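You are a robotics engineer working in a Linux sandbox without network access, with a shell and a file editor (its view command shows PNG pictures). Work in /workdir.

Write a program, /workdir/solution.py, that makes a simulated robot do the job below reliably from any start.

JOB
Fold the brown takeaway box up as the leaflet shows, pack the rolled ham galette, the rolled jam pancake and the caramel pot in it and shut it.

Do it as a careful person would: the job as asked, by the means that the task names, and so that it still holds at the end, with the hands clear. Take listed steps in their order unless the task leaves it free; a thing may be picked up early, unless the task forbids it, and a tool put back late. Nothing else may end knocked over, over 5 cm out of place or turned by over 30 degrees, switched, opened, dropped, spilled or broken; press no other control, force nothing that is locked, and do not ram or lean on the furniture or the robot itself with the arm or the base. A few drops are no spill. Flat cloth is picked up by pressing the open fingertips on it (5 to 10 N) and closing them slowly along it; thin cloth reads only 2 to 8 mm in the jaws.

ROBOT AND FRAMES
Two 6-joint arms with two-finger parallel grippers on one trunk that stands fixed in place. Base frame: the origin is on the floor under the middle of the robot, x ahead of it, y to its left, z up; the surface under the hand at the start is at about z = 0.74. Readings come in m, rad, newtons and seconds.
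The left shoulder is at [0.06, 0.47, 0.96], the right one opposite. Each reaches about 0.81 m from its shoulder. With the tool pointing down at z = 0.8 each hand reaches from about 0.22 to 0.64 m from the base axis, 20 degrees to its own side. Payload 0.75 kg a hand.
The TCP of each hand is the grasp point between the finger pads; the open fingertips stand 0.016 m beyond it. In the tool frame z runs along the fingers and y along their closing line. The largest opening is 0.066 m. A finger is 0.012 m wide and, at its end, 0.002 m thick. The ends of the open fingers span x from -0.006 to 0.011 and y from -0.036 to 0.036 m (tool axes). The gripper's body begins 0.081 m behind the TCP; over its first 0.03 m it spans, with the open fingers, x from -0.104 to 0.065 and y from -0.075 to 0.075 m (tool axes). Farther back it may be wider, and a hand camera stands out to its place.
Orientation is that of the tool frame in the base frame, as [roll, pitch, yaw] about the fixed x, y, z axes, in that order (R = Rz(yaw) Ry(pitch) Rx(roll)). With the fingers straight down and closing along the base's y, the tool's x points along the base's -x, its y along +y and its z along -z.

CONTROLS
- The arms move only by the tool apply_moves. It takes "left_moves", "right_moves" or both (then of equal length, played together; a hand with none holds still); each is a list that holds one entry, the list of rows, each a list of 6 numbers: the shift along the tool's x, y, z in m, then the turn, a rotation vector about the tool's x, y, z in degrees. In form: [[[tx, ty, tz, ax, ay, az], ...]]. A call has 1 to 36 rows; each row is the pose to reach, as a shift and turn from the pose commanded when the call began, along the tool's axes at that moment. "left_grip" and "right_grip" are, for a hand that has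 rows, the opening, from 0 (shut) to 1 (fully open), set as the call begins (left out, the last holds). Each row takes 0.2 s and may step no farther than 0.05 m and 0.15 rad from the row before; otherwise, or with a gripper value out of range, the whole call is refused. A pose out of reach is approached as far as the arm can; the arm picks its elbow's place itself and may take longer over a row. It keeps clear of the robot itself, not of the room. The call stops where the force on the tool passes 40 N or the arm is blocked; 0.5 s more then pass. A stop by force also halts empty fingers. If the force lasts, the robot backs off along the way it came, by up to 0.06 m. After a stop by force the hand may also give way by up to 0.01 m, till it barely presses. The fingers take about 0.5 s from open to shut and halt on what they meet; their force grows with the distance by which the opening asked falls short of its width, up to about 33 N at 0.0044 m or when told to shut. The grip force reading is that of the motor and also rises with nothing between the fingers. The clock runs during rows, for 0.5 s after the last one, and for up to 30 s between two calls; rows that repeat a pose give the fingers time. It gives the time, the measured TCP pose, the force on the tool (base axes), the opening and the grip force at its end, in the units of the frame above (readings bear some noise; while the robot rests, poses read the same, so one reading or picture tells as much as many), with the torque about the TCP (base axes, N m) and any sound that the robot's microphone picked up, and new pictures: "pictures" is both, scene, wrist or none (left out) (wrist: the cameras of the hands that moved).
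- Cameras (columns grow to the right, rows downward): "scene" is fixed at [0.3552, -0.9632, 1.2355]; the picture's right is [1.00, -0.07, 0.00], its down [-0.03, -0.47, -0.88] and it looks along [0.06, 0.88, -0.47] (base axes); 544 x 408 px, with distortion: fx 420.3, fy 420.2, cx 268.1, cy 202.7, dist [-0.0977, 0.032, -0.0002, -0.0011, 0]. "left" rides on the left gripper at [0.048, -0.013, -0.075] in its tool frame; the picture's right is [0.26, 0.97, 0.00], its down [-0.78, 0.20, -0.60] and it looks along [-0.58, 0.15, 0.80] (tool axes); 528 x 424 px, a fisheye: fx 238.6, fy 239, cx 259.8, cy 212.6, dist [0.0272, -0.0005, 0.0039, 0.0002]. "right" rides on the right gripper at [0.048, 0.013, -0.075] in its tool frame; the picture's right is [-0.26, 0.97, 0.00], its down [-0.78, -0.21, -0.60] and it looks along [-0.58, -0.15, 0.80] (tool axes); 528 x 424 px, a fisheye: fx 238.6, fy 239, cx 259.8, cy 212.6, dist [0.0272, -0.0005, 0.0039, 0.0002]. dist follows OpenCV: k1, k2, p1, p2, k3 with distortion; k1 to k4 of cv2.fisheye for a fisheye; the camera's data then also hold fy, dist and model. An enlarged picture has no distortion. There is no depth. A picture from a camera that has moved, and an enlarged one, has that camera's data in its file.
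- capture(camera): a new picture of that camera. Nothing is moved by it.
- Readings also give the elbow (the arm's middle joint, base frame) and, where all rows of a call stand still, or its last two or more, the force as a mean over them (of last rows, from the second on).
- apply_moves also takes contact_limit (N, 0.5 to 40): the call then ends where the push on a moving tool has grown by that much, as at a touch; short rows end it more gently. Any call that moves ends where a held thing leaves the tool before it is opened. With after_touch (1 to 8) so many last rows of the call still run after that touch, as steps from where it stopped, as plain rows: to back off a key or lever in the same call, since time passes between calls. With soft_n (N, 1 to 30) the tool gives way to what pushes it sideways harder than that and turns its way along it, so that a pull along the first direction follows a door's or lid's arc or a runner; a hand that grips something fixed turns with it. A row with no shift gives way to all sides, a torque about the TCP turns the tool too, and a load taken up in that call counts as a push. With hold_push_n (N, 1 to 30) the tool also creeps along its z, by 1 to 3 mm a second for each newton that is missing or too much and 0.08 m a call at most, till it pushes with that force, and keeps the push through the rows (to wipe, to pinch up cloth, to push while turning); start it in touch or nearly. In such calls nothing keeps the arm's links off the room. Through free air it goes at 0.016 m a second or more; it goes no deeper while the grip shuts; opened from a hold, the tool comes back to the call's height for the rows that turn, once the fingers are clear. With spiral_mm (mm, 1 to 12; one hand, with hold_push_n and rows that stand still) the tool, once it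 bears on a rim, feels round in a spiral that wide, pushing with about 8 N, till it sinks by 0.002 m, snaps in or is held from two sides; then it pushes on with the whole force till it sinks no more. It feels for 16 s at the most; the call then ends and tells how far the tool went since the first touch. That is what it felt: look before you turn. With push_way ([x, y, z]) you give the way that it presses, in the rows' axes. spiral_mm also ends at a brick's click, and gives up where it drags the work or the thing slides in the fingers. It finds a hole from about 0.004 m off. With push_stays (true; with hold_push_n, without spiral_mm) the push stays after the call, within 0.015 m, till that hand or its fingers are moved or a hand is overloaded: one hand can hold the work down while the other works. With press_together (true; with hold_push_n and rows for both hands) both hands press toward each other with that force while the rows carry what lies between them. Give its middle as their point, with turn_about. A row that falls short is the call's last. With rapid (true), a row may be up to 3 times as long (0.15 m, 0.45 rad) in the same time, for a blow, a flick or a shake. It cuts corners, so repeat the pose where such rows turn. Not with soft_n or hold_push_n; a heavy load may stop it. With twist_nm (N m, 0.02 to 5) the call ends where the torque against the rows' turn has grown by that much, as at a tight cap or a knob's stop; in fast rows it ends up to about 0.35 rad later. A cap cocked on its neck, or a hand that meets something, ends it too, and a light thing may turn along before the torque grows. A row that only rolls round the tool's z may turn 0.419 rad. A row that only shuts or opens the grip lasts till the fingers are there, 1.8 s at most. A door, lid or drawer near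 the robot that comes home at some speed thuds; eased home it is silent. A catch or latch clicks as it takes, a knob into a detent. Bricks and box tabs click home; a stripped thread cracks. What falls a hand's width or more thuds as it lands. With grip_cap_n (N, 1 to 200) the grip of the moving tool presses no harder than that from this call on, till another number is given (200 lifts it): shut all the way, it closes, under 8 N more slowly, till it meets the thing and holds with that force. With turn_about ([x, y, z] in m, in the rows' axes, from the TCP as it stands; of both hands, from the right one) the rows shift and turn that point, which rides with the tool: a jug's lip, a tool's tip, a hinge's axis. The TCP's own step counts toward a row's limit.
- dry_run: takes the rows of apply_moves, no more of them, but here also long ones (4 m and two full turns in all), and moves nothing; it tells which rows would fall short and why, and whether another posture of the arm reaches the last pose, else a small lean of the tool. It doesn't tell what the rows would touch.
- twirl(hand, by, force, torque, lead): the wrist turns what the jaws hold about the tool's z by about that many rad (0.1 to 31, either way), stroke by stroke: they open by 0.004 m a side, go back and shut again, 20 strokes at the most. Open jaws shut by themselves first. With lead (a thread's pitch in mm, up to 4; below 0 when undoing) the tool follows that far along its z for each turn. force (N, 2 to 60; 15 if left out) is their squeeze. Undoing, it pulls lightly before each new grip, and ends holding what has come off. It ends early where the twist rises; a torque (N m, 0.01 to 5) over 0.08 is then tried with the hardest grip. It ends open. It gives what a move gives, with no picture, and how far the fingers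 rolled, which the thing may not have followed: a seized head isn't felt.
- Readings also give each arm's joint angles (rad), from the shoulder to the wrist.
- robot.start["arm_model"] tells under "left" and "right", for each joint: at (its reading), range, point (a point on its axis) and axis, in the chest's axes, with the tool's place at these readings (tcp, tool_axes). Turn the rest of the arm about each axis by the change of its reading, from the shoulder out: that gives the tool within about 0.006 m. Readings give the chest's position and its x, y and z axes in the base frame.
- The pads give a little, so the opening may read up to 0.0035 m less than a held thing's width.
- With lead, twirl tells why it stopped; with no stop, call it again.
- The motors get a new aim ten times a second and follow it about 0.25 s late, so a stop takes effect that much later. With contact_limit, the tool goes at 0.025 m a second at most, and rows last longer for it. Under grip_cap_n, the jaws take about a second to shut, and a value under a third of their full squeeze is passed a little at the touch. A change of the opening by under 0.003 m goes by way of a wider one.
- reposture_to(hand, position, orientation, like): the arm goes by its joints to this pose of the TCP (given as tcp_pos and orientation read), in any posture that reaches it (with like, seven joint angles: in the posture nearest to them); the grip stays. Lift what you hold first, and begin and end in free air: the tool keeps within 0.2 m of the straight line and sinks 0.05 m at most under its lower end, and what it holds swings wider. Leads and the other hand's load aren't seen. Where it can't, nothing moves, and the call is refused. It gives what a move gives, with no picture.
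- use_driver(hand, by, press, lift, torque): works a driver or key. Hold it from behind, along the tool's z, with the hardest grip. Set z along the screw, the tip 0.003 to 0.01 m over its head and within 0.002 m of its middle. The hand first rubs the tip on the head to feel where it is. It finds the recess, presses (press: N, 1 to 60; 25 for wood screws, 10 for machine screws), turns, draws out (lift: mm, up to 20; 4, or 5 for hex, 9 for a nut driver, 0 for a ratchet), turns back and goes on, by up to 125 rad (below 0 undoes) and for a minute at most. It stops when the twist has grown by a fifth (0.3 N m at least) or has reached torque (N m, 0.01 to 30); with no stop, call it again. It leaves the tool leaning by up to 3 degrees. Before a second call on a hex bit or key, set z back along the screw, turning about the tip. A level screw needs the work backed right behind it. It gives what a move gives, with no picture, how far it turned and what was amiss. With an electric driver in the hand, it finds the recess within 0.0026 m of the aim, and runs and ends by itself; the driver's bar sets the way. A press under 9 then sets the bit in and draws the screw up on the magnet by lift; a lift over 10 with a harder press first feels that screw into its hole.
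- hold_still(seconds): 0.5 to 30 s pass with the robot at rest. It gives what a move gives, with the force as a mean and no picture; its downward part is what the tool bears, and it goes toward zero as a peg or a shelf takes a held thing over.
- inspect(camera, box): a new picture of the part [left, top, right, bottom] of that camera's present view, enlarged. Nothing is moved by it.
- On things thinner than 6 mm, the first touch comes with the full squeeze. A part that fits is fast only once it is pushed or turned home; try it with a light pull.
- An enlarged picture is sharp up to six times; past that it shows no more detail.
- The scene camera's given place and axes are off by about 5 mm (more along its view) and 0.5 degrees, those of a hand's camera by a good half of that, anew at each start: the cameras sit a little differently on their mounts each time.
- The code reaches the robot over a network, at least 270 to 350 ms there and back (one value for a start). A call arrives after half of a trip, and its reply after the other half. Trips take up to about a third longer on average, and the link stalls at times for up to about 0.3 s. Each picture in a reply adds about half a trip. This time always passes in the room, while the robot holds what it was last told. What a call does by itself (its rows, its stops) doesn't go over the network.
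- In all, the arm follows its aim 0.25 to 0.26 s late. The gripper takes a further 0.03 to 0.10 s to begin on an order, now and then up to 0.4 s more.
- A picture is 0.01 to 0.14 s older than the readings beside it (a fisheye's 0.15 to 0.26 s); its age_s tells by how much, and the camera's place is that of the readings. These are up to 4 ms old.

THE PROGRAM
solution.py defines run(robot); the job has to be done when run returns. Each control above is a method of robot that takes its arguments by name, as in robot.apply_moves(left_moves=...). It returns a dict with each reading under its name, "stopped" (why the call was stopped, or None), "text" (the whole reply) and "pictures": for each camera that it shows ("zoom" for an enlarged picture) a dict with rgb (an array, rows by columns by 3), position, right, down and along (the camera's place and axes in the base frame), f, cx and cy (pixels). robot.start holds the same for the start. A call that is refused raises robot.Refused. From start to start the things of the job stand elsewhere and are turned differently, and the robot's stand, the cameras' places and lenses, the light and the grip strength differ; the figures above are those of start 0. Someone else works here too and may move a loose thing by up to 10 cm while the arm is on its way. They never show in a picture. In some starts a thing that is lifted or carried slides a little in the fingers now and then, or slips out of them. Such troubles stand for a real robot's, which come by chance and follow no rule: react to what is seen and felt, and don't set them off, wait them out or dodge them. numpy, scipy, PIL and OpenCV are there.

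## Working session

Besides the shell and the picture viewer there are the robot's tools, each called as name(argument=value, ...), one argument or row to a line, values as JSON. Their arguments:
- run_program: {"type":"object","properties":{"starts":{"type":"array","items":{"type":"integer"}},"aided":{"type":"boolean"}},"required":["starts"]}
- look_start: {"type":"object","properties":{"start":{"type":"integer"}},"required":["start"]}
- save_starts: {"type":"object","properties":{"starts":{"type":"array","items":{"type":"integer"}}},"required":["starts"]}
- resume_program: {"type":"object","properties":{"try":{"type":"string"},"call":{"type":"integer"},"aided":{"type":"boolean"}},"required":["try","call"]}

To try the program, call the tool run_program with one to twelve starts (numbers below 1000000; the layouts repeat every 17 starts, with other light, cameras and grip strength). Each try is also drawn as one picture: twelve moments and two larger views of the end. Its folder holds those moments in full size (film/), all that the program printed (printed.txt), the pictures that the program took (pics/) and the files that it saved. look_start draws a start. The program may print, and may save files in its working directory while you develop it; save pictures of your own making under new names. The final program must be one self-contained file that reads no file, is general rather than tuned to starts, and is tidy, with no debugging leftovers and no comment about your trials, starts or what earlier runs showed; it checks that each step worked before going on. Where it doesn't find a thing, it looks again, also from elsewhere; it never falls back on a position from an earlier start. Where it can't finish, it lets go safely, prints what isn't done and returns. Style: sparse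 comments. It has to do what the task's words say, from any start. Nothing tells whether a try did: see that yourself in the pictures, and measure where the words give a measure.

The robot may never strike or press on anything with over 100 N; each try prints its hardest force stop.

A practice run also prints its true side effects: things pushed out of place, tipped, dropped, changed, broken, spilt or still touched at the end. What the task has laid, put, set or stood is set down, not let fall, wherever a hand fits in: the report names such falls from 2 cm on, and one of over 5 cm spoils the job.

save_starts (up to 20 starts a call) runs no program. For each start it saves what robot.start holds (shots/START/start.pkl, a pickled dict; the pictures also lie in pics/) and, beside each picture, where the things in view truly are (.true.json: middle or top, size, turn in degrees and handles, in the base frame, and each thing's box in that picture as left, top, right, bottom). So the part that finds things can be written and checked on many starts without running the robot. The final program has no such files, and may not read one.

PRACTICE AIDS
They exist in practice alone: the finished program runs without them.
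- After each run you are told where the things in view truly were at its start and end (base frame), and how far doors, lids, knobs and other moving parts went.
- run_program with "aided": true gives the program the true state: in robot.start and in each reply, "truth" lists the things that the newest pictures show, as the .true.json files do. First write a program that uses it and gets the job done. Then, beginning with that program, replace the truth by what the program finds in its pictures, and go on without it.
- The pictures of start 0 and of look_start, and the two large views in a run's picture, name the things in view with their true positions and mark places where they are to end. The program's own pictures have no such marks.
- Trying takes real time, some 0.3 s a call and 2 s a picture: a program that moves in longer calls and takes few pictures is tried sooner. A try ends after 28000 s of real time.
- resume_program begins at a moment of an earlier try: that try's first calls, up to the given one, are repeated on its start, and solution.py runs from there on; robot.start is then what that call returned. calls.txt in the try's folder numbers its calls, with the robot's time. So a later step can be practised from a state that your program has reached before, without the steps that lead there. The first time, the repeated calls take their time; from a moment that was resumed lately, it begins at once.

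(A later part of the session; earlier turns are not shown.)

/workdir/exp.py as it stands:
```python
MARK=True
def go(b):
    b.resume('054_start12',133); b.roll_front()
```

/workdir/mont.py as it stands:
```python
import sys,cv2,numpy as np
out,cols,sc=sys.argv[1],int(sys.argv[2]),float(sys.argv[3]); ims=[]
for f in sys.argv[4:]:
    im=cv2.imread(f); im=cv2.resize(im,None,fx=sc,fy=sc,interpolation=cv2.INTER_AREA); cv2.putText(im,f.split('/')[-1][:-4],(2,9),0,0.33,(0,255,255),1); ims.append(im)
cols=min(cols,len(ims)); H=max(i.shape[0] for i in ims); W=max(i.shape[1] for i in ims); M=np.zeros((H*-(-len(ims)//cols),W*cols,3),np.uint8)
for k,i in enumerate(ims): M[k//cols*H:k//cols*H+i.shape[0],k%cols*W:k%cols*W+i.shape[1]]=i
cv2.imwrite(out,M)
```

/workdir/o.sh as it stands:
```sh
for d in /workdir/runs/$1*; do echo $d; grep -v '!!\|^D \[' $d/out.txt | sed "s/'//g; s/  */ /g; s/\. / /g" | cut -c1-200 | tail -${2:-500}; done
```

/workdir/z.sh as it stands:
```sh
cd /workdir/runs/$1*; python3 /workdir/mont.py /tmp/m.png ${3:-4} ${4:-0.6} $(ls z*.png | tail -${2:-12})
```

resume_program(
  try="054_start12",
  call=133,
  aided=true,
)

```text
start 12: the program ran to its end; ended at 384 s after 23 calls; force stops 0; side effects: crepe box right side is still touched; picture: runs/055_start12/film.png
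truly, at the start (base frame, m): brown takeaway box middle [0.4, -0.122, 0.741], turned 179.0 degrees; rolled ham galette middle [0.539, 0.119, 0.752], turned 26.0 degrees; brown takeaway box inside top [0.4, -0.124, 0.743], turned 179.0 degrees; rolled jam pancake middle [0.425, 0.163, 0.752], turned -98.0 degrees; caramel pot middle [0.336, 0.225, 0.749], turned 149.0 degrees; brown takeaway box inner wall middle [0.402, 0.048, 0.741], turned to -0.0 degrees (shut 90.0, open 0.0); brown takeaway box wall top middle [0.402, 0.019, 0.741], turned to -0.0 degrees (shut 90.0, open 0.0); brown takeaway box front wall middle [0.401, -0.011, 0.741], turned to -0.0 degrees (shut 90.0, open 0.0); brown takeaway box right front ear middle [0.281, -0.01, 0.741], turned to -0.0 degrees (shut 90.0, open 0.0); brown takeaway box right side middle [0.279, -0.12, 0.741], turned to 0.0 degrees (shut 90.0, open 0.0); brown takeaway box left front ear middle [0.522, -0.014, 0.741], turned to -0.0 degrees (shut 90.0, open 0.0); brown takeaway box right back ear middle [0.278, -0.23, 0.741], turned to 0.0 degrees (shut 90.0, open 0.0); brown takeaway box back wall middle [0.398, -0.233, 0.741], turned to -0.0 degrees (shut 90.0, open 0.0); brown takeaway box right lid wing middle [0.287, -0.34, 0.741], turned to 0.0 degrees (shut 90.0, open 0.0); brown takeaway box left side middle [0.52, -0.124, 0.741], turned to 0.0 degrees (shut 90.0, open 0.0); brown takeaway box lid middle [0.397, -0.338, 0.741], turned to 0.0 degrees (shut 90.0, open 0.0)
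truly, at the end (base frame, m): brown takeaway box middle [0.369, -0.071, 0.742], turned 178.0 degrees; rolled ham galette middle [0.519, 0.213, 0.752], turned 89.0 degrees; brown takeaway box inside top [0.369, -0.073, 0.744], turned 178.0 degrees; rolled jam pancake middle [0.425, 0.163, 0.752], turned -98.0 degrees; caramel pot middle [0.311, 0.271, 0.749], turned 149.0 degrees; brown takeaway box right side middle [0.274, -0.069, 0.768], turned to 88.2 degrees (shut 90.0, open 0.0); brown takeaway box wall top middle [0.371, 0.01, 0.796], turned to 69.7 degrees (shut 90.0, open 0.0); brown takeaway box inner wall middle [0.371, 0.006, 0.771], turned to 108.7 degrees (shut 90.0, open 0.0); brown takeaway box front wall middle [0.371, 0.013, 0.769], turned to 89.8 degrees (shut 90.0, open 0.0); brown takeaway box right front ear middle [0.305, 0.011, 0.769], turned to 89.9 degrees (shut 90.0, open 0.0); brown takeaway box right back ear middle [0.27, -0.179, 0.768], turned to 0.4 degrees (shut 90.0, open 0.0); brown takeaway box left front ear middle [0.436, 0.008, 0.77], turned to 89.6 degrees (shut 90.0, open 0.0); brown takeaway box back wall middle [0.365, -0.182, 0.742], turned to 0.1 degrees (shut 90.0, open 0.0); brown takeaway box left side middle [0.463, -0.074, 0.77], turned to 88.3 degrees (shut 90.0, open 0.0); brown takeaway box right lid wing middle [0.252, -0.288, 0.742], turned to 0.3 degrees (shut 90.0, open 0.0); brown takeaway box left back ear middle [0.46, -0.184, 0.769], turned to -0.5 degrees (shut 90.0, open 0.0)
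truly, parts that move: brown takeaway box inner wall turns from 90 (shut) to 0 (open) degrees: -0 at the start, -0 to 109.7 on the way, 108.7 at the end; brown takeaway box wall top turns from 90 (shut) to 0 (open) degrees: -0 at the start, -0 to 95.9 on the way, 69.7 at the end; brown takeaway box front wall turns from 90 (shut) to 0 (open) degrees: -0 at the start, -0 to 90.5 on the way, 89.8 at the end; brown takeaway box right front ear turns from 90 (shut) to 0 (open) degrees: -0 at the start, -0 to 145 on the way, 89.9 at the end; brown takeaway box right side turns from 90 (shut) to 0 (open) degrees: 0 at the start, 0 to 129.2 on the way, 88.2 at the end; brown takeaway box left front ear turns from 90 (shut) to 0 (open) degrees: -0 at the start, -4.5 to 128.9 on the way, 89.6 at the end; brown takeaway box right back ear turns from 90 (shut) to 0 (open) degrees: 0 at the start, -1.5 to 1.2 on the way, 0.4 at the end; brown takeaway box back wall turns from 90 (shut) to 0 (open) degrees: -0 at the start, -0.5 to 0.7 on the way, 0.1 at the end
```

```bash
cd /workdir; sh o.sh 055; sh z.sh 055
```

```text
/workdir/runs/055_start12
#137 (curl, 0.0589) I14 T55 F90 EFp117 Sp68 box [368 -69 -0.6] [-12.2 42.5 71.7] [-5.0, 6.0, 7.0]
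#139 (rocked, 0.0537) I29 T66 EFp110 Sp86 box [368 -69 -0.6] [-11.6 36.8 53.5] [-7.2, 11.5, 11.7]
#141 (eased, 0.054) box [368 -68.8 -0.8] [-11.9 36.9 52 ] [-4.1, 6.2, 8.1]
#143 (roll, 0.0473) I34 T84 Sn89 EFp94 Sp89 box [368 -68.8 -0.8] [-12.8 40.4 36.4] [-5.7, 9.8, 5.6]
#145 (roll, 0.0389) I42 T92 box [368 -69 -0.6] [-14.4 46 24.9] [2.1, 0.5, 6.0]
 >> 146 _run_code/roll_front stopped in row 2 (left hand): the held thing left the tool; the commanded pose is now the measured one
#148 (roll, 0.0292) I55 T95 EFp90 box [369 -72 -1.9] [-19.4 56.6 21.3] [-8.5, 10.1, 1.7]
#150 (roll, 0.0211) I64 box [369 -72.2 -2.1] [-19.4 65.5 22 ] [-8.3, 11.5, 0.2]
#152 (shut, 0.01) I110 T70 box [369 -72 -1.9] [-19.3 79.8 23.2] [11.1, -17.2, -7.0]
#154 (pressed, 0.0081) box [368.8 -71.4 -1.6] [-18.4 80.3 22.2] [0.7, -1.0, 19.3]
```

View /tmp/m.png

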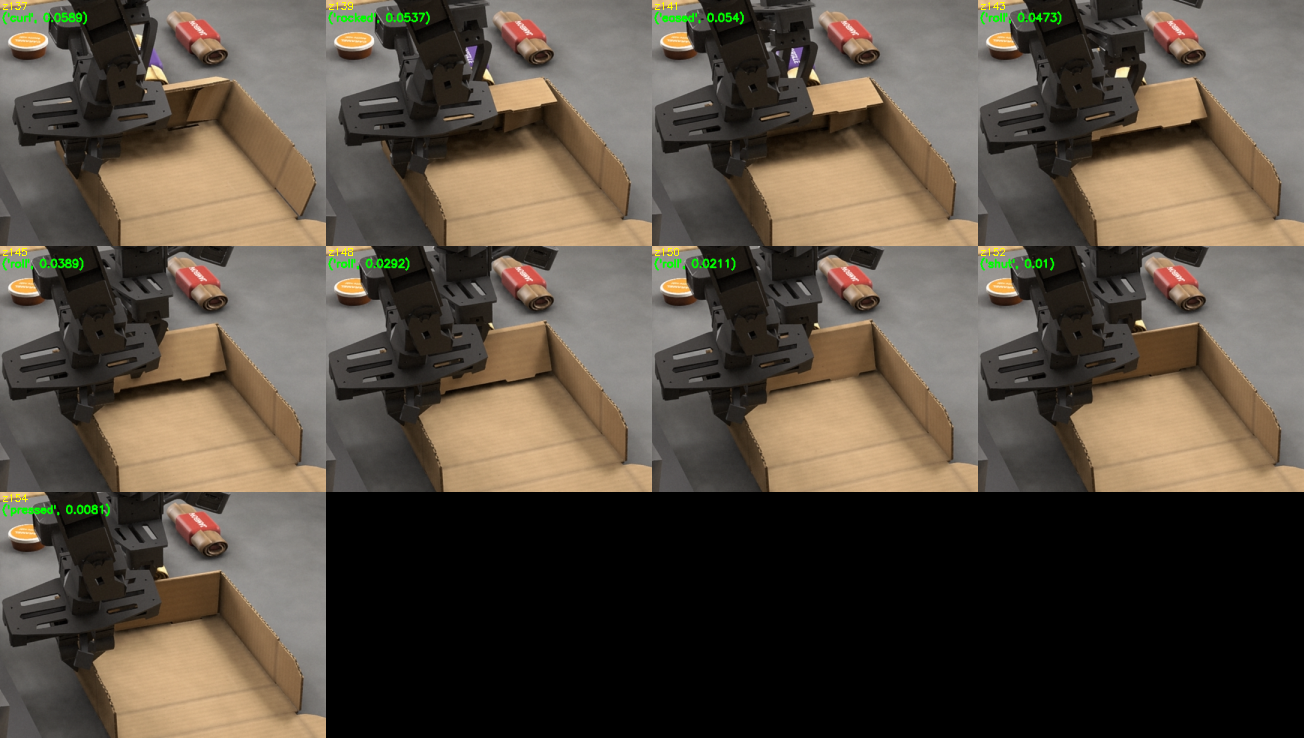

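```bash
cd /workdir && ls && wc -l core.py sight.py watch.py steps.py food.py job.py dev.py exp.py && cat core.py
```

```text
bak
cal.pkl
calib.pkl
core.py
dev.py
exp.py
flat.py
food.py
hold.py
job.py
kin.py
l2.sh
last.sh
lg.py
lib0.py
mk.sh
mont.py
o.sh
off.py
pics
rect0.py
runs
shots
sight.py
solution.py
start0
steps.py
stiff.py
t.py
t2.py
t3.py
t4.py
t5.py
t6.py
vis.py
watch.py
z.sh
  293 core.py
  297 sight.py
  150 watch.py
  288 steps.py
  196 food.py
  118 job.py
  149 dev.py
    3 exp.py
 1494 total
import re
from itertools import islice, product

import cv2
import numpy as np
from scipy.optimize import least_squares
from scipy.spatial import KDTree
from scipy.spatial.transform import Rotation

HANDS = ("left", "right")
UP = np.array([0.0, 0.0, 1.0])
OPENING = 0.066
TIP = np.array([0.0025, 0.0, 0.016])
STIFFNESS = np.array([350.0, 250.0, 250.0, 80.0, 110.0, 30.0])


class Failed(Exception):
    pass


class Stopped(Failed):
    pass


def unit(v):
    v = np.asarray(v, float)
    return v / np.linalg.norm(v)


def rot(v):
    return cv2.Rodrigues(np.asarray(v, float))[0]


def log(R):
    return Rotation.from_matrix(R).as_rotvec()


def rx(a):
    c, s = np.cos(a), np.sin(a)
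    return np.array([[1, 0, 0], [0, c, -s], [0, s, c]])


def ry(a):
    c, s = np.cos(a), np.sin(a)
    return np.array([[c, 0, s], [0, 1, 0], [-s, 0, c]])


def rz(a):
    c, s = np.cos(a), np.sin(a)
    return np.array([[c, -s, 0], [s, c, 0], [0, 0, 1]])


def frame(z, y):
    z = unit(z)
    y = unit(y - z * (z @ y))
    return np.column_stack([np.cross(y, z), y, z])


def read_pose(reply, hand):
    R = Rotation.from_euler("xyz", reply[hand + "_orientation"]).as_matrix()
    return np.array(reply[hand + "_tcp_pos"], float), R


def hand_balls():
    """Spheres (tool frame) that cover the gripper's body, its cameras and the wrist."""
    balls = [(x, y, -93, 14) for x in (-8, 8) for y in range(-63, 64, 18)]
    balls += [(0, 0, z, 36) for z in range(-125, -215, -25)]
    balls += [(50, y, -82, 18) for y in (-12, 12)]
    balls += [(x, y, -115, 22) for x in (-45, -68, -90) for y in (-6, 6)]
    return np.array(balls) / 1000


def finger_balls():
    """Spheres that cover the finger on the tool's +y, from its pad outward."""
    balls = []
    for back in (6, 14, 24, 36, 50, 66, 82):
        r = min(1.5 + 0.47 * back, 26) / 2
        half = min(5.5 + 0.34 * back, 27)
        balls += [(x + 2.5 * (back < 40), r, 16 - back, r) for x in (r - half, 0, half - r)]
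    return np.array(balls) / 1000


BODY, FINGER = hand_balls(), finger_balls()


class Arm:
    """Kinematics, calibration and servo state of one arm."""

    def __init__(self, start, hand):
        model = start["arm_model"][hand]
        P = np.array(model["point"])
        self.hand = hand
        self.shoulder = P[1] + np.round(start["chest position"], 3)
        self.upper = np.linalg.norm(P[3] - P[1])
        self.fore = np.linalg.norm(P[5] - P[3])
        self.tool = np.linalg.norm(model["tcp"] - P[5])
        out = unit((P[5] - P[1]) * [1, 1, 0])
        self.limits = np.delete(model["range"], 2, 0)
        self.bend = np.arctan2((P[3] - P[1]) @ out, (P[3] - P[1])[2]) - model["at"][1]
        # joint zeros (6), camera mount (6), arm base (6)
        self.cal = np.zeros(18)
        self.bias = np.zeros(6)
        self.grey = None
        self.width = start[hand + "_gripper_width"]
        self.resync(start)

    def resync(self, reply):
        self.cmd = read_pose(reply, self.hand)
        self.aim = self.q = self.ik(*self.cmd)
        self.way = np.zeros(6)
        self.push = np.zeros(3)

    def chain(self, q):
        A = rz(q[0])
        elbow = self.shoulder + A @ ry(q[1] + self.bend)[:, 2] * self.upper
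        F = A @ ry(q[1] + q[2])
        wrist = elbow + F[:, 2] * self.fore
        R = F @ rz(q[3]) @ ry(q[4]) @ rz(q[5])
        return wrist + R[:, 2] * self.tool, R, elbow, wrist

    def ik(self, p, R):
        a, b = self.upper, self.fore
        d = p - R[:, 2] * self.tool - self.shoulder
        drop = np.arccos(d[2] / np.linalg.norm(d))
        L = min(np.linalg.norm(d), a + b - 1e-5)
        upper = drop - np.arccos((a * a + L * L - b * b) / (2 * a * L))
        fore = drop + np.arccos((b * b + L * L - a * a) / (2 * b * L))
        waist = np.arctan2(d[1], d[0])
        M = (rz(waist) @ ry(fore)).T @ R
        return np.array([waist, upper - self.bend, fore - upper + self.bend, np.arctan2(M[1, 2], M[0, 2]),
                         np.arccos(np.clip(M[2, 2], -1, 1)), np.arctan2(M[2, 1], -M[2, 0])])

    def pose(self, q=None, cal=None):
        """Where the TCP truly is at these joint readings."""
        cal = self.cal if cal is None else cal
        p, R = self.chain((self.q if q is None else q) + cal[:6])[:2]
        B = rot(cal[12:15])
        return B @ (p - self.shoulder) + self.shoulder + cal[15:], B @ R

    def tip(self, q=None):
        p, R = self.pose(q)
        return p + R @ TIP

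    def solve(self, p, R):
        B = rot(self.cal[12:15]).T
        return self.ik(B @ (p - self.shoulder - self.cal[15:]) + self.shoulder, B @ R) - self.cal[:6]

    def balls(self, q, width):
        p, R = self.pose(q)
        finger = FINGER + [0, width / 2, 0, 0]
        hand = np.vstack([finger, finger * [1, -1, 1, 1], BODY])
        hand[:, :3] = hand[:, :3] @ R.T + p
        elbow, wrist = self.chain(q + self.cal[:6])[2:]
        return np.vstack([hand, np.column_stack([np.linspace(elbow, wrist, 9), np.full(9, 0.036)])])

    def room(self, q):
        """Least distance of the joints from their limits and from the stretched elbow."""
        return min((q - self.limits[:, 0]).min(), (self.limits[:, 1] - q).min(), q[2] - self.bend - 0.2)

    def lead(self, q, way):
        """How far the command has to run ahead of the joints against friction, sag and the push."""
        p, R, elbow, wrist = self.chain(q)
        out = rz(q[0])[:, 0]
        e, w, t = ((x - self.shoulder) @ out for x in (elbow, wrist, wrist + 0.07 * R[:, 2]))
        load = 9.8 * (0.91 * e + 0.375 * w + 0.75 * t)
        friction = np.array([2, 2 * load + 1, 8, 4, 5, 4])
        sag = np.array([0, -2 - 4.2 * max(load - 5.5, 0), 1.5 * (load - 5.5), 0, 0, 0])
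        side = rz(q[0])[:, 1]
        F = rz(q[0]) @ ry(q[1] + q[2])
        axes = np.array([UP, side, side, F[:, 2], F @ rz(q[3])[:, 1], R[:, 2]])
        levers = p + R @ TIP - np.array([self.shoulder, self.shoulder, elbow, wrist, wrist, wrist])
        give = np.cross(axes, levers) @ self.push / STIFFNESS
        return 1e-3 * (friction * way + sag) + self.bias + give

    def order(self, q, push):
        self.way = np.clip(self.way + (q - self.aim) / 0.0015, -1, 1)
        self.aim, self.push = q, push
        self.cmd = self.chain(q + self.lead(q, self.way))[:2]
        return self.cmd


class Hands:
    """Moves both arms along paths of true poses."""

    def __init__(self, robot):
        self.robot = robot
        self.arms = {h: Arm(robot.start, h) for h in HANDS}
        self.reply = robot.start

    def call(self, name, **args):
        reply = getattr(self.robot, name)(**args)
        if "left_tcp_pos" in reply:
            self.reply = reply
            for hand, arm in self.arms.items():
                arm.q = arm.ik(*read_pose(reply, hand))
        return reply

    def move(self, paths, step=0.02, turn=0.1, **args):
        """Straight lines through (position, axes[, push]); the hands pass their n-th poses together."""
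        paths = {h: p if isinstance(p, list) else [p] for h, p in paths.items()}
        at = {h: (*a.pose(a.aim), a.push) for h, a in self.arms.items()}
        rows = {h: [] for h in paths}
        for i in range(max(map(len, paths.values()))):
            to = {h: (*p[min(i, len(p) - 1)], np.zeros(3))[:3] for h, p in paths.items()}
            legs = {h: (to[h][0] - at[h][0], log(at[h][1].T @ to[h][1]), to[h][2] - at[h][2]) for h in paths}
            n = max((np.linalg.norm(leg, axis=1) / [step, turn, 6.0]).max() for leg in legs.values())
            n = max(1, int(np.ceil(n - 1e-6)))
            for h, (d, w, df) in legs.items():
                p, R, f = at[h]
                rows[h] += [(self.arms[h].solve(p + d * t, R @ rot(w * t)), f + df * t) for t in np.arange(1, n + 1) / n]
            at = to
        return self.play(rows, **args)

    def swing(self, goals, **args):
        """Straight lines of the fingertips through free air; the wrist turns by its joints."""
        ends = {h: self.arms[h].solve(*g[:2]) for h, g in goals.items()}
        tips = {h: (self.arms[h].tip(self.arms[h].aim), g[0] + g[1] @ TIP) for h, g in goals.items()}
        n = 2 + int(max(max(np.abs(ends[h] - self.arms[h].aim)[[0, 3, 4, 5]].sum() / 0.12,
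                            np.linalg.norm(tips[h][1] - tips[h][0]) / 0.03) for h in goals))
        rows = {h: [] for h in goals}
        for h, (a, b) in tips.items():
            arm = self.arms[h]
            for t in np.append(np.arange(1, n) / n, [1 - 0.3 / n, 1]):
                R = arm.pose(arm.aim + (ends[h] - arm.aim) * t)[1]
                rows[h].append((arm.solve(a + (b - a) * t - R @ TIP, R), np.zeros(3)))
        return self.play(rows, free=True, **args)

    def play(self, rows, wait=0, free=False, grip=None, **args):
        count = max(map(len, rows.values())) + wait
        rows = {h: r + [r[-1]] * (count - len(r)) for h, r in rows.items()}
        for h, r in rows.items():
            if min(self.arms[h].room(q) for q, _ in r) < 0:
                raise Failed(f"the {h} arm does not reach {min((q for q, _ in r), key=self.arms[h].room).round(2)}")
        begin = {h: self.arms[h].cmd for h in rows}
        orders = {h: [] for h in rows}
        for i in range(count):
            legs = {}
            for h in rows:
                p0, R0 = self.arms[h].cmd
                p, R = self.arms[h].order(*rows[h][i])
                legs[h] = p0, R0, p - p0, log(R0.T @ R)
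            n = 1 + int(max((np.linalg.norm(leg[2:], axis=1) / [0.048, 0.145]).max() for leg in legs.values()))
            for h, (p0, R0, d, w) in legs.items():
                orders[h] += [(p0 + d * t, R0 @ rot(w * t)) for t in np.arange(1, n + 1) / n]
        for h, width in (grip or {}).items():
            self.arms[h].width = width
            args[h + "_grip"] = float(np.clip(width / OPENING, 0, 1))
        reply = self.send(begin, orders, **args)
        if free:
            for h in rows:
                arm = self.arms[h]
                arm.bias += 0.6 * np.clip(arm.aim - arm.q, -0.012, 0.012)
        return reply

    def send(self, begin, orders, carrying=False, pictures=None, **args):
        """Card that leaves the fingers while it is folded is no reason to stop, unless it was being carried."""
        for _ in range(12):
            request = dict(args)
            last = max(map(len, orders.values())) <= 36
            if pictures and last:
                request["pictures"] = pictures
            for h, (p0, R0) in begin.items():
                request[h + "_moves"] = [[np.append(R0.T @ (p - p0), np.degrees(log(R0.T @ R))).tolist()
                                          for p, R in orders[h][:36]]]
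            reply = self.call("apply_moves", **request)
            stop = reply["stopped"]
            if stop and "held thing" in stop and not carrying:
                row = re.search(r"row (\d+)", stop)
                done = max(int(row[1]) - 2, 0) if row else len(orders[h][:36]) - 1
                orders = {h: orders.get(h, [arm.cmd] * max(map(len, orders.values())))[done:] for h, arm in self.arms.items()}
                begin = {h: read_pose(reply, h) for h in HANDS}
            elif stop or "out of reach" in reply["text"]:
                for h in HANDS if stop else orders:
                    self.arms[h].resync(reply)
                raise Stopped(stop or "a pose was out of reach")
            elif last:
                return reply
            else:
                begin = {h: o[35] for h, o in orders.items()}
                orders = {h: o[36:] for h, o in orders.items()}
        for arm in self.arms.values():
            arm.resync(reply)
        raise Stopped("a move kept stopping")

    def settle(self, *hands, tol=0.0012, tries=2):
        for _ in range(tries):
            off = [a for a in map(self.arms.get, hands) if np.linalg.norm(a.pose()[0] - a.pose(a.aim)[0]) > tol]
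            if not off:
                return
            rows = {a.hand: [(a.aim, a.push)] for a in off}
            for a in off:
                a.aim = a.q
            self.play(rows, free=True, wait=1)
```

```bash
cd /workdir && cat steps.py
```

```text
class Folder(Watcher):
    def press_floor(self, hand, u, v, R, force=13):
        self.swing({hand: self.at((u, v, 75), R)}, grip={hand: 0})
        self.move({hand: [self.at((u, v, z), R) for z in (20, 10, 5)] + [self.at((u, v, 3), R, push=-force * UP)]})

    def pinch_ear(self, s):
        """The outer finger shoves the back ear's edge, which puts the inner one over the slit beside the ear."""
        h, width = "right", 0.048
        outer = finger(tool(180), s * U, width)
        pose = lambda u, z, lean, force=0: self.at((s * (144.5 + u), -104, z), tool(180, s * lean), outer, -force * UP)
        for _ in range(3):
            before = self.box
            self.swing({h: pose(0, 70, 2)}, grip={h: width}, grip_cap_n=200, wait=1)
            self.locate(h)
            if np.linalg.norm((self.box - before) * [1, 1, 0.15]) < 0.02:
                break
        self.move({h: [pose(5, z, 5) for z in (25, 15, 10, 7)]}, free=True)
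        path = [pose(5, 0, 5, 2), pose(-2.5, 0, 5, 2), pose(-5, -0.5, 1, 3), pose(-5, -1.5, 0, 4)]
        self.move({h: path}, step=0.002, turn=0.02)
        self.move({h: path[-1]}, grip={h: 0.042}, wait=1)
        self.box = self.box - [*(rz(self.box[2]) @ U * s * 0.005)[:2], 0]
        self.mark("pinch", h)

    def drag(self, hand, goal, lift=0.004):
        arm = self.arms[hand]
        p, R = arm.pose()
        here = np.array([*self.box[:2], 0])
        path = []
        for t in np.linspace(0, 1, 6):
            x, y, turn = (np.array(goal) - self.box) * t
            path.append((here + [x, y, lift] + rz(turn) @ (p - here), rz(turn) @ R))
        self.box = np.array(goal, float)
        self.move({hand: path + [(path[-1][0] - lift * UP, path[-1][1])]}, step=0.012, turn=0.06)

    def start_side(self, s):
        """Turns the pinched ear about its inner edge, in strokes, which leaves the side wall off the table."""
        h = "right"

        def pose(a, width=0.047, force=4):
            inner = finger(tool(180), -s * U, width)
            return self.at((s * 97.2, -104, -1 + 3 * np.sin(rad(a))), tool(180, -s * a), inner, -force * UP)

        for top in (30, 42):
            if top > 30:
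                self.move({h: pose(0, 0.052)}, grip={h: 0.052}, turn=0.14, wait=1)
                self.move({h: pose(0)}, grip={h: 0.041}, wait=1)
            try:
                self.move({h: [pose(a) for a in np.arange(6, top + 1, 6)]}, turn=0.11)
            except Stopped:
                pass
            self.mark("top", h)
        self.move({h: pose(25, 0.058, 0)}, grip={h: 0.058}, turn=0.14)
        self.rise(h, 70)

    def fold_side(self, s):
        h, v = "right", -30

        def pose(a, force=1.0):
            R = tool(180, -s * np.interp(a, [20, 60, 140], [3, 8, 0]), -25)
            edge, _ = along_chain((s * 94, v, 1.5), s * U, [53], [a])
            face, out = along_chain((s * 94, v, 1.5), s * U, [44], [a])
            p = edge - 9 * UP if a < 90 else face
            return self.at(p + 1.5 * out, R, finger(R, s * U), -out * force * (1 + a / 30))

        p, R, _ = pose(20)
        aside = p + rz(self.box[2]) @ U * s * 0.01
        self.swing({h: (aside + 0.05 * UP, R)}, grip={h: OPENING})
        self.move({h: [(aside, R)] + [pose(a) for a in np.linspace(20, 136, 13)]}, step=0.01, wait=1)
        self.mark("over", h, finger(tool(180), s * U))
        self.move({h: [pose(a, 0) for a in np.linspace(125, 60, 6)]})
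        self.rise(h, 75)

    def take_side(self, hand, s, v, R):
        """Holds a side wall between the fingers, with a fingertip on the floor of the box."""
        self.swing({hand: self.at((s * 104, v, 75), R)}, grip={hand: 0.05})
        self.move({hand: self.at((s * 94, v, 12), R)}, step=0.012, free=True)
        self.move({hand: self.at((s * 94, v, 11), R)}, grip={hand: 0}, wait=3)
        self.move({hand: [self.at((s * 94, v, 6), R), self.at((s * 94, v, 4), R, push=-6 * UP)]}, step=0.003)

    def fold_ear(self, hand, s, e, R, end):
        """One fingertip carries the ear round; then the jaws squeeze it against its side wall."""
        peg = finger(R, s * U)
        hinge = np.array([s * 94, e * 80.7, 40])

        def place(a, r=42):
            way = e * V * np.cos(rad(a)) - s * U * np.sin(rad(a))
            out = s * U * np.cos(rad(a)) + e * V * np.sin(rad(a))
            return hinge + r * way + out * np.interp(a, [-15, 0, 60, 120, 180], [20, 12, 9, 5, 1.5])

        self.swing({hand: self.at(place(-15) + 35 * UP, R, peg)}, grip={hand: OPENING})
        self.move({hand: [self.at(place(a), R, peg) for a in np.linspace(-15, end, 12)]}, step=0.01)
        self.mark("round", hand, peg)
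        self.move({hand: [self.at(place(a), R, peg) for a in np.linspace(end - 15, 60, 5)]})
        self.rise(hand, 75)

    def raise_front(self):
        """The right hand lifts the box, the left one's lower finger gets under the front wall and stands it up."""
        h, u = "left", -72
        holder = self.arms["right"]
        p, Q = holder.pose(holder.aim)

        def pose(v, z, lean, push=(0, 0, 0)):
            R = tool(90, 0, lean)
            return self.at((u, v, z), R, finger(R, V), push)

        def arc(a):
            point, out = along_chain((u, 84, 1.5), V, [45], [a])
            return pose(*(point + 1.5 * out)[1:], np.interp(a, [25, 70], [63, 45]), -4 * out)

        self.swing({h: pose(212, 70, 63)}, grip={h: OPENING})
        self.move({h: pose(212, 14, 63), "right": (p + 0.05 * UP, Q)})
        self.move({h: pose(132, 6, 63)}, step=0.012)
        self.mark("in", h, finger(tool(90), V))
        self.move({"right": [(p + 0.003 * UP, Q), (p, Q, -12 * UP)]}, step=0.01)
        self.mark("under", h, finger(tool(90), V))
        self.move({h: [arc(a) for a in np.linspace(12, 30, 4)]}, step=0.01)
        self.mark("30", h, finger(tool(90), V))
        self.move({h: [arc(a) for a in np.linspace(40, 90, 6)]}, step=0.01)
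        self.mark("up", h, finger(tool(90), V))
        self.move({h: [pose(105, 42, 45), pose(125, 30, 45), pose(180, 80, 45), pose(215, 80, 45)]})

    def roll_front(self):
        h, u = "left", -15

        def pose(v, z, lean, width, push=(0, 0, 0)):
            R = tool(90, 0, lean)
            return self.at((u, v, z), R, finger(R, -V, width), push)

        def over(a, lean, width):
            point, out = along_chain((u, 84, 54.8), V, [45], [a])
            return pose(*(point + 1.5 * out)[1:], lean, width, -5 * out)

        self.swing({h: pose(205, 75, 46, 0)}, grip={h: 0})
        self.move({h: [pose(v, z, 46, 0) for v, z in ((198, 36), (165, 42), (140, 58))]}, step=0.012)
        self.move({h: [pose(118, 79, 46, 0.058)] + [over(a, 46, 0.058) for a in (65, 80, 95, 110, 125, 140)] + [over(160, 34, 0.058)]}, grip={h: 0.058}, step=0.008)
        self.mark("curl", h, finger(tool(90), -V, 0.058))
        rock = [pose(35.5, 58, 22, 0.054, (0, -2, -6)), pose(37, 68, 26, 0.054, (0, -2, -4))]
        self.move({h: rock * 5 + [pose(35.5, 52, 20, 0.054, (0, -2, -6))]}, grip={h: 0.054}, step=0.003)
        self.mark("rocked", h, finger(tool(90), -V, 0.054))
        self.move({"right": self.at((-94, 0, 4), tool(180, -2, -28), push=-12 * UP)})
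        self.mark("eased", h, finger(tool(90), -V, 0.054))
        for z, lean, width, down in ((40, 10, 0.047, 7), (28, 3, 0.039, 6), (22, 0, 0.029, 4), (20, -2, 0.018, 2)):
            self.move({h: pose(85.5 - 1000 * width * np.cos(rad(lean)), z, lean, width, (0, -4, -down))}, grip={h: width}, step=0.005)
            self.mark("roll", h, finger(tool(90), -V, width))
        self.move({h: pose(75.5, 20, -2, 0.01, -3 * V)}, grip={h: 0}, wait=2)
        self.mark("shut", h)
        self.move({h: pose(75.5, 17, -2, 0.01, -12 * UP)}, wait=1)
        self.mark("pressed", h)
        self.move({h: pose(75.5, 20, 0, 0.01)}, grip={h: 0.04})
        self.rise(h, 75)

    def seat_front(self):
        h, R = "right", tool(180, 0, -15)
        self.swing({h: self.at((0, 78, 75), R)}, grip={h: 0.05})
        for f in (12, 22):
            self.move({h: [self.at((0, 78, 62), R), self.at((0, 78, 57), R, push=-f * UP)]}, step=0.004, wait=1)
            self.mark("seat", h)
            self.rise(h, 75)

    def take_front(self):
        h, R = "left", tool(90)
        self.swing({h: self.at((0, 80.7, 80), R)}, grip={h: 0.036})
        self.move({h: self.at((0, 80.7, 14), R)}, step=0.012, free=True)
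        self.move({h: self.at((0, 80.7, 13), R)}, grip={h: 0}, wait=3)

    def raise_back(self):
        h, R = "right", tool(90, 0, -45)
        lower = finger(R, -V)
        holder = self.arms["left"]
        p, Q = holder.pose(holder.aim)

        def pose(a):
            point, out = along_chain((0, -84, 1.5), -V, [np.interp(a, [10, 50], [232, 205])], [a])
            return self.at(point + 1.5 * out, R, lower, -out)

        self.swing({h: self.at((0, -360, 60), R, lower)}, grip={h: OPENING})
        self.move({h: self.at((0, -360, 18), R, lower), "left": (p + 0.075 * UP, Q)})
        self.mark("lifted", h, lower)
        self.move({h: [self.at((0, -315, 18), R, lower), pose(20), pose(25)], "left": [(p + 0.075 * UP, Q), (p + 0.003 * UP, Q), (p, Q, -5 * UP)]}, step=0.012)
        self.mark("under", h, lower)
        self.move({h: [pose(a) for a in np.linspace(35, 98, 7)]})
        self.mark("up", h, lower)
        self.move({h: [pose(a) for a in np.linspace(85, 30, 6)]})
        self.mark("back", h, lower)
        self.move({h: (pose(30)[0] - 0.07 * pose(30)[1][:, 2], pose(30)[1])})
        self.rise(h, 200)

    def fold_wing(self, s):
        """The fingers twist the wing up like a fork; then the open jaws tip it over and squeeze it onto the lid."""
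        h = "right"
        flat = tool(180 + 90 * s, 0, -45)
        d, n = unit(UP - V), unit(UP + V)
        splay = rot(n * s * rad(14))

        def lid(angle, x, y=0, far=0):
            point, out = along_chain((s * (89.4 + x), -84, 1.5), -V, [173 + far], [angle])
            return point - y * out

        def fork(a, angle=45, far=0, r=26):
            turn = rot(d * s * rad(a))
            return self.at(lid(angle, 0, 0, far) + turn @ (s * r * U), turn @ splay @ flat)

        def jaws(roll, width, angle, x, far=-4):
            pitch = max(angle - 45 - (76 - roll) / 4, 0)
            R = rx(-rad(pitch)) @ rot(n * s * rad(0.4 * roll - 22)) @ rot(d * s * rad(roll - 90)) @ tool(90, 0, -45)
            return self.at(lid(angle, x, -1.5 - 5 * np.cos(rad(roll)), far), R, finger(R, -n, width))

        self.swing({h: fork(0, 36, 100, 35)}, grip={h: OPENING})
        self.move({h: fork(0, 34)}, free=True)
        self.move({h: fork(0, 34)}, grip={h: 0}, wait=3)
        self.mark("fork", h)
        self.move({h: fork(0)})
        self.move({h: [fork(a) for a in np.linspace(0, 120, 9)]}, grip={h: 0.0035}, turn=0.14)
        self.mark("twisted", h)
        self.move({h: [fork(a) for a in (105, 90, 75)] + [fork(75, 42, 50, 45), fork(90, 42, 110, 45)]}, grip={h: 0.012}, turn=0.14)
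        self.mark("free", h)
        path = [(30, -18, 120), (12, -18, 90), (15, -18, 50), (35, -18, 45), (62, -18, 20), (78, -18), (92, -18)]
        self.move({h: [jaws(26, OPENING, *place) for place in path]}, grip={h: OPENING})
        self.mark("under", h)
        for roll, width, x in ((26, OPENING, -76), (50, 0.052, -58), (90, 0.04, -38)):
            self.move({h: jaws(roll, width, 92, x)}, grip={h: width}, step=0.008)
            self.mark("swept", h)
        self.move({h: jaws(90, 0.006, 92, -34)}, grip={h: 0}, wait=3)
        self.mark("squeezed", h)
        path = [(88, -30), (88, -30), (70, -10), (50, -10), (35, -10), (30, -10, 100)]
        self.move({h: [jaws(90, OPENING, *place) for place in path]}, grip={h: OPENING})
        self.mark("done", h)

    def fold_tuck(self):
        h = "right"

        def pose(lid, a, r=16):
            return self.at(along_chain((0, -84, 1.5), -V, [210, r], [lid, a])[0], tool(90, 0, lid + a - 90))

        self.swing({h: pose(33, 0, 75)}, grip={h: OPENING})
        self.move({h: pose(33, 0)}, free=True)
        self.move({h: pose(33, 0)}, grip={h: 0}, wait=3)
        self.mark("fork", h)
        self.move({h: [pose(40 - a / 8, a) for a in np.linspace(0, 110, 8)]}, turn=0.14)
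        self.mark("twisted", h)
        self.move({h: [pose(30, 90), pose(30, 65), pose(30, 65, 90)]}, grip={h: 0.03}, turn=0.14)
        self.mark("done", h)

    def shut(self):
        """The open right hand rolls the lid over; the left one stops the box from sliding, then tucks the flap in."""
        def corner(lean, v=-85.5, z=40):
            R = tool(90, 0, lean)
            return self.at((0, v, z), R, finger(R, -V), 4 * R[:, 2])

        def stop(v, z, lean, width, push=(0, 0, 0)):
            R = tool(90, 0, lean)
            return self.at((0, v, z), R, finger(R, V, width), push)

        def flap(v, z, force=0, width=0.035):
            R = tool(90, 0, 60)
            return self.at((0, v, z), R, finger(R, UP, width), -force * V)

        under = [(-300, 50), (-245, 68), (-195, 130), (-140, 130)]
        self.swing({"right": self.at((0, -330, 170), tool(90, 0, -55))}, grip={"right": 0})
        self.move({"right": [self.at((0, v, z), tool(90, 0, -55)) for v, z in under]})
        self.mark("under", "right")
        self.move({"right": [corner(-60, -165, 85), corner(-66, -140, 28), corner(-66, -110, 30), corner(-66)]}, grip={"right": OPENING}, step=0.012)
        self.mark("corner", "right")
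        self.move({"left": [stop(86, 14, 0, 0.02), stop(86, 43, 0, 0.02), stop(86, 43, 25, 0.02)]}, grip={"left": 0.02})
        self.move({"left": [stop(86, 43, 55, 0.02)]})
        self.mark("stop", "left")
        self.move({"right": [corner(lean) for lean in np.linspace(-60, -36, 5)]})
        self.mark("half", "right")
        self.move({"left": stop(125, 55, 60, 0.02)})
        self.move({"left": [flap(v, z, 0, OPENING) for v, z in ((125, 120), (125, 160), (87, 160), (87, 135))]}, grip={"left": OPENING})
        self.move({"left": flap(87, 108, 0, OPENING)}, step=0.006)
        self.mark("over", "left", finger(tool(90), -V))
        self.move({"left": [flap(84, 100, 2), flap(80, 95, 3), flap(76, 86, 5), flap(75, 78, 6)]}, grip={"left": 0.035})
        self.mark("folded", "left", finger(tool(90), -V, 0.035))
        self.move({"left": flap(56, 78, 8)}, step=0.005)
        self.mark("pushed", "left", finger(tool(90), -V, 0.035))
        self.move({"left": flap(56, 61, 8), "right": corner(-25)}, step=0.005)
        self.mark("in", "left", finger(tool(90), -V, 0.035))
        self.move({"left": [flap(62, 62, 6), flap(100, 66)], "right": [corner(-21), corner(-16)]}, step=0.006)
        self.mark("down", "right")
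        self.move({"left": [stop(90, 85, 45, 0), stop(60, 80, 40, 0), stop(60, 56, 40, 0, -8 * UP)]}, grip={"left": 0}, step=0.01, wait=1)
        self.mark("pressed", "left")
        self.rise("right", 110)
        self.mark("right off", "left")
        self.rise("left", 110)
        self.mark("shut", "left")
```

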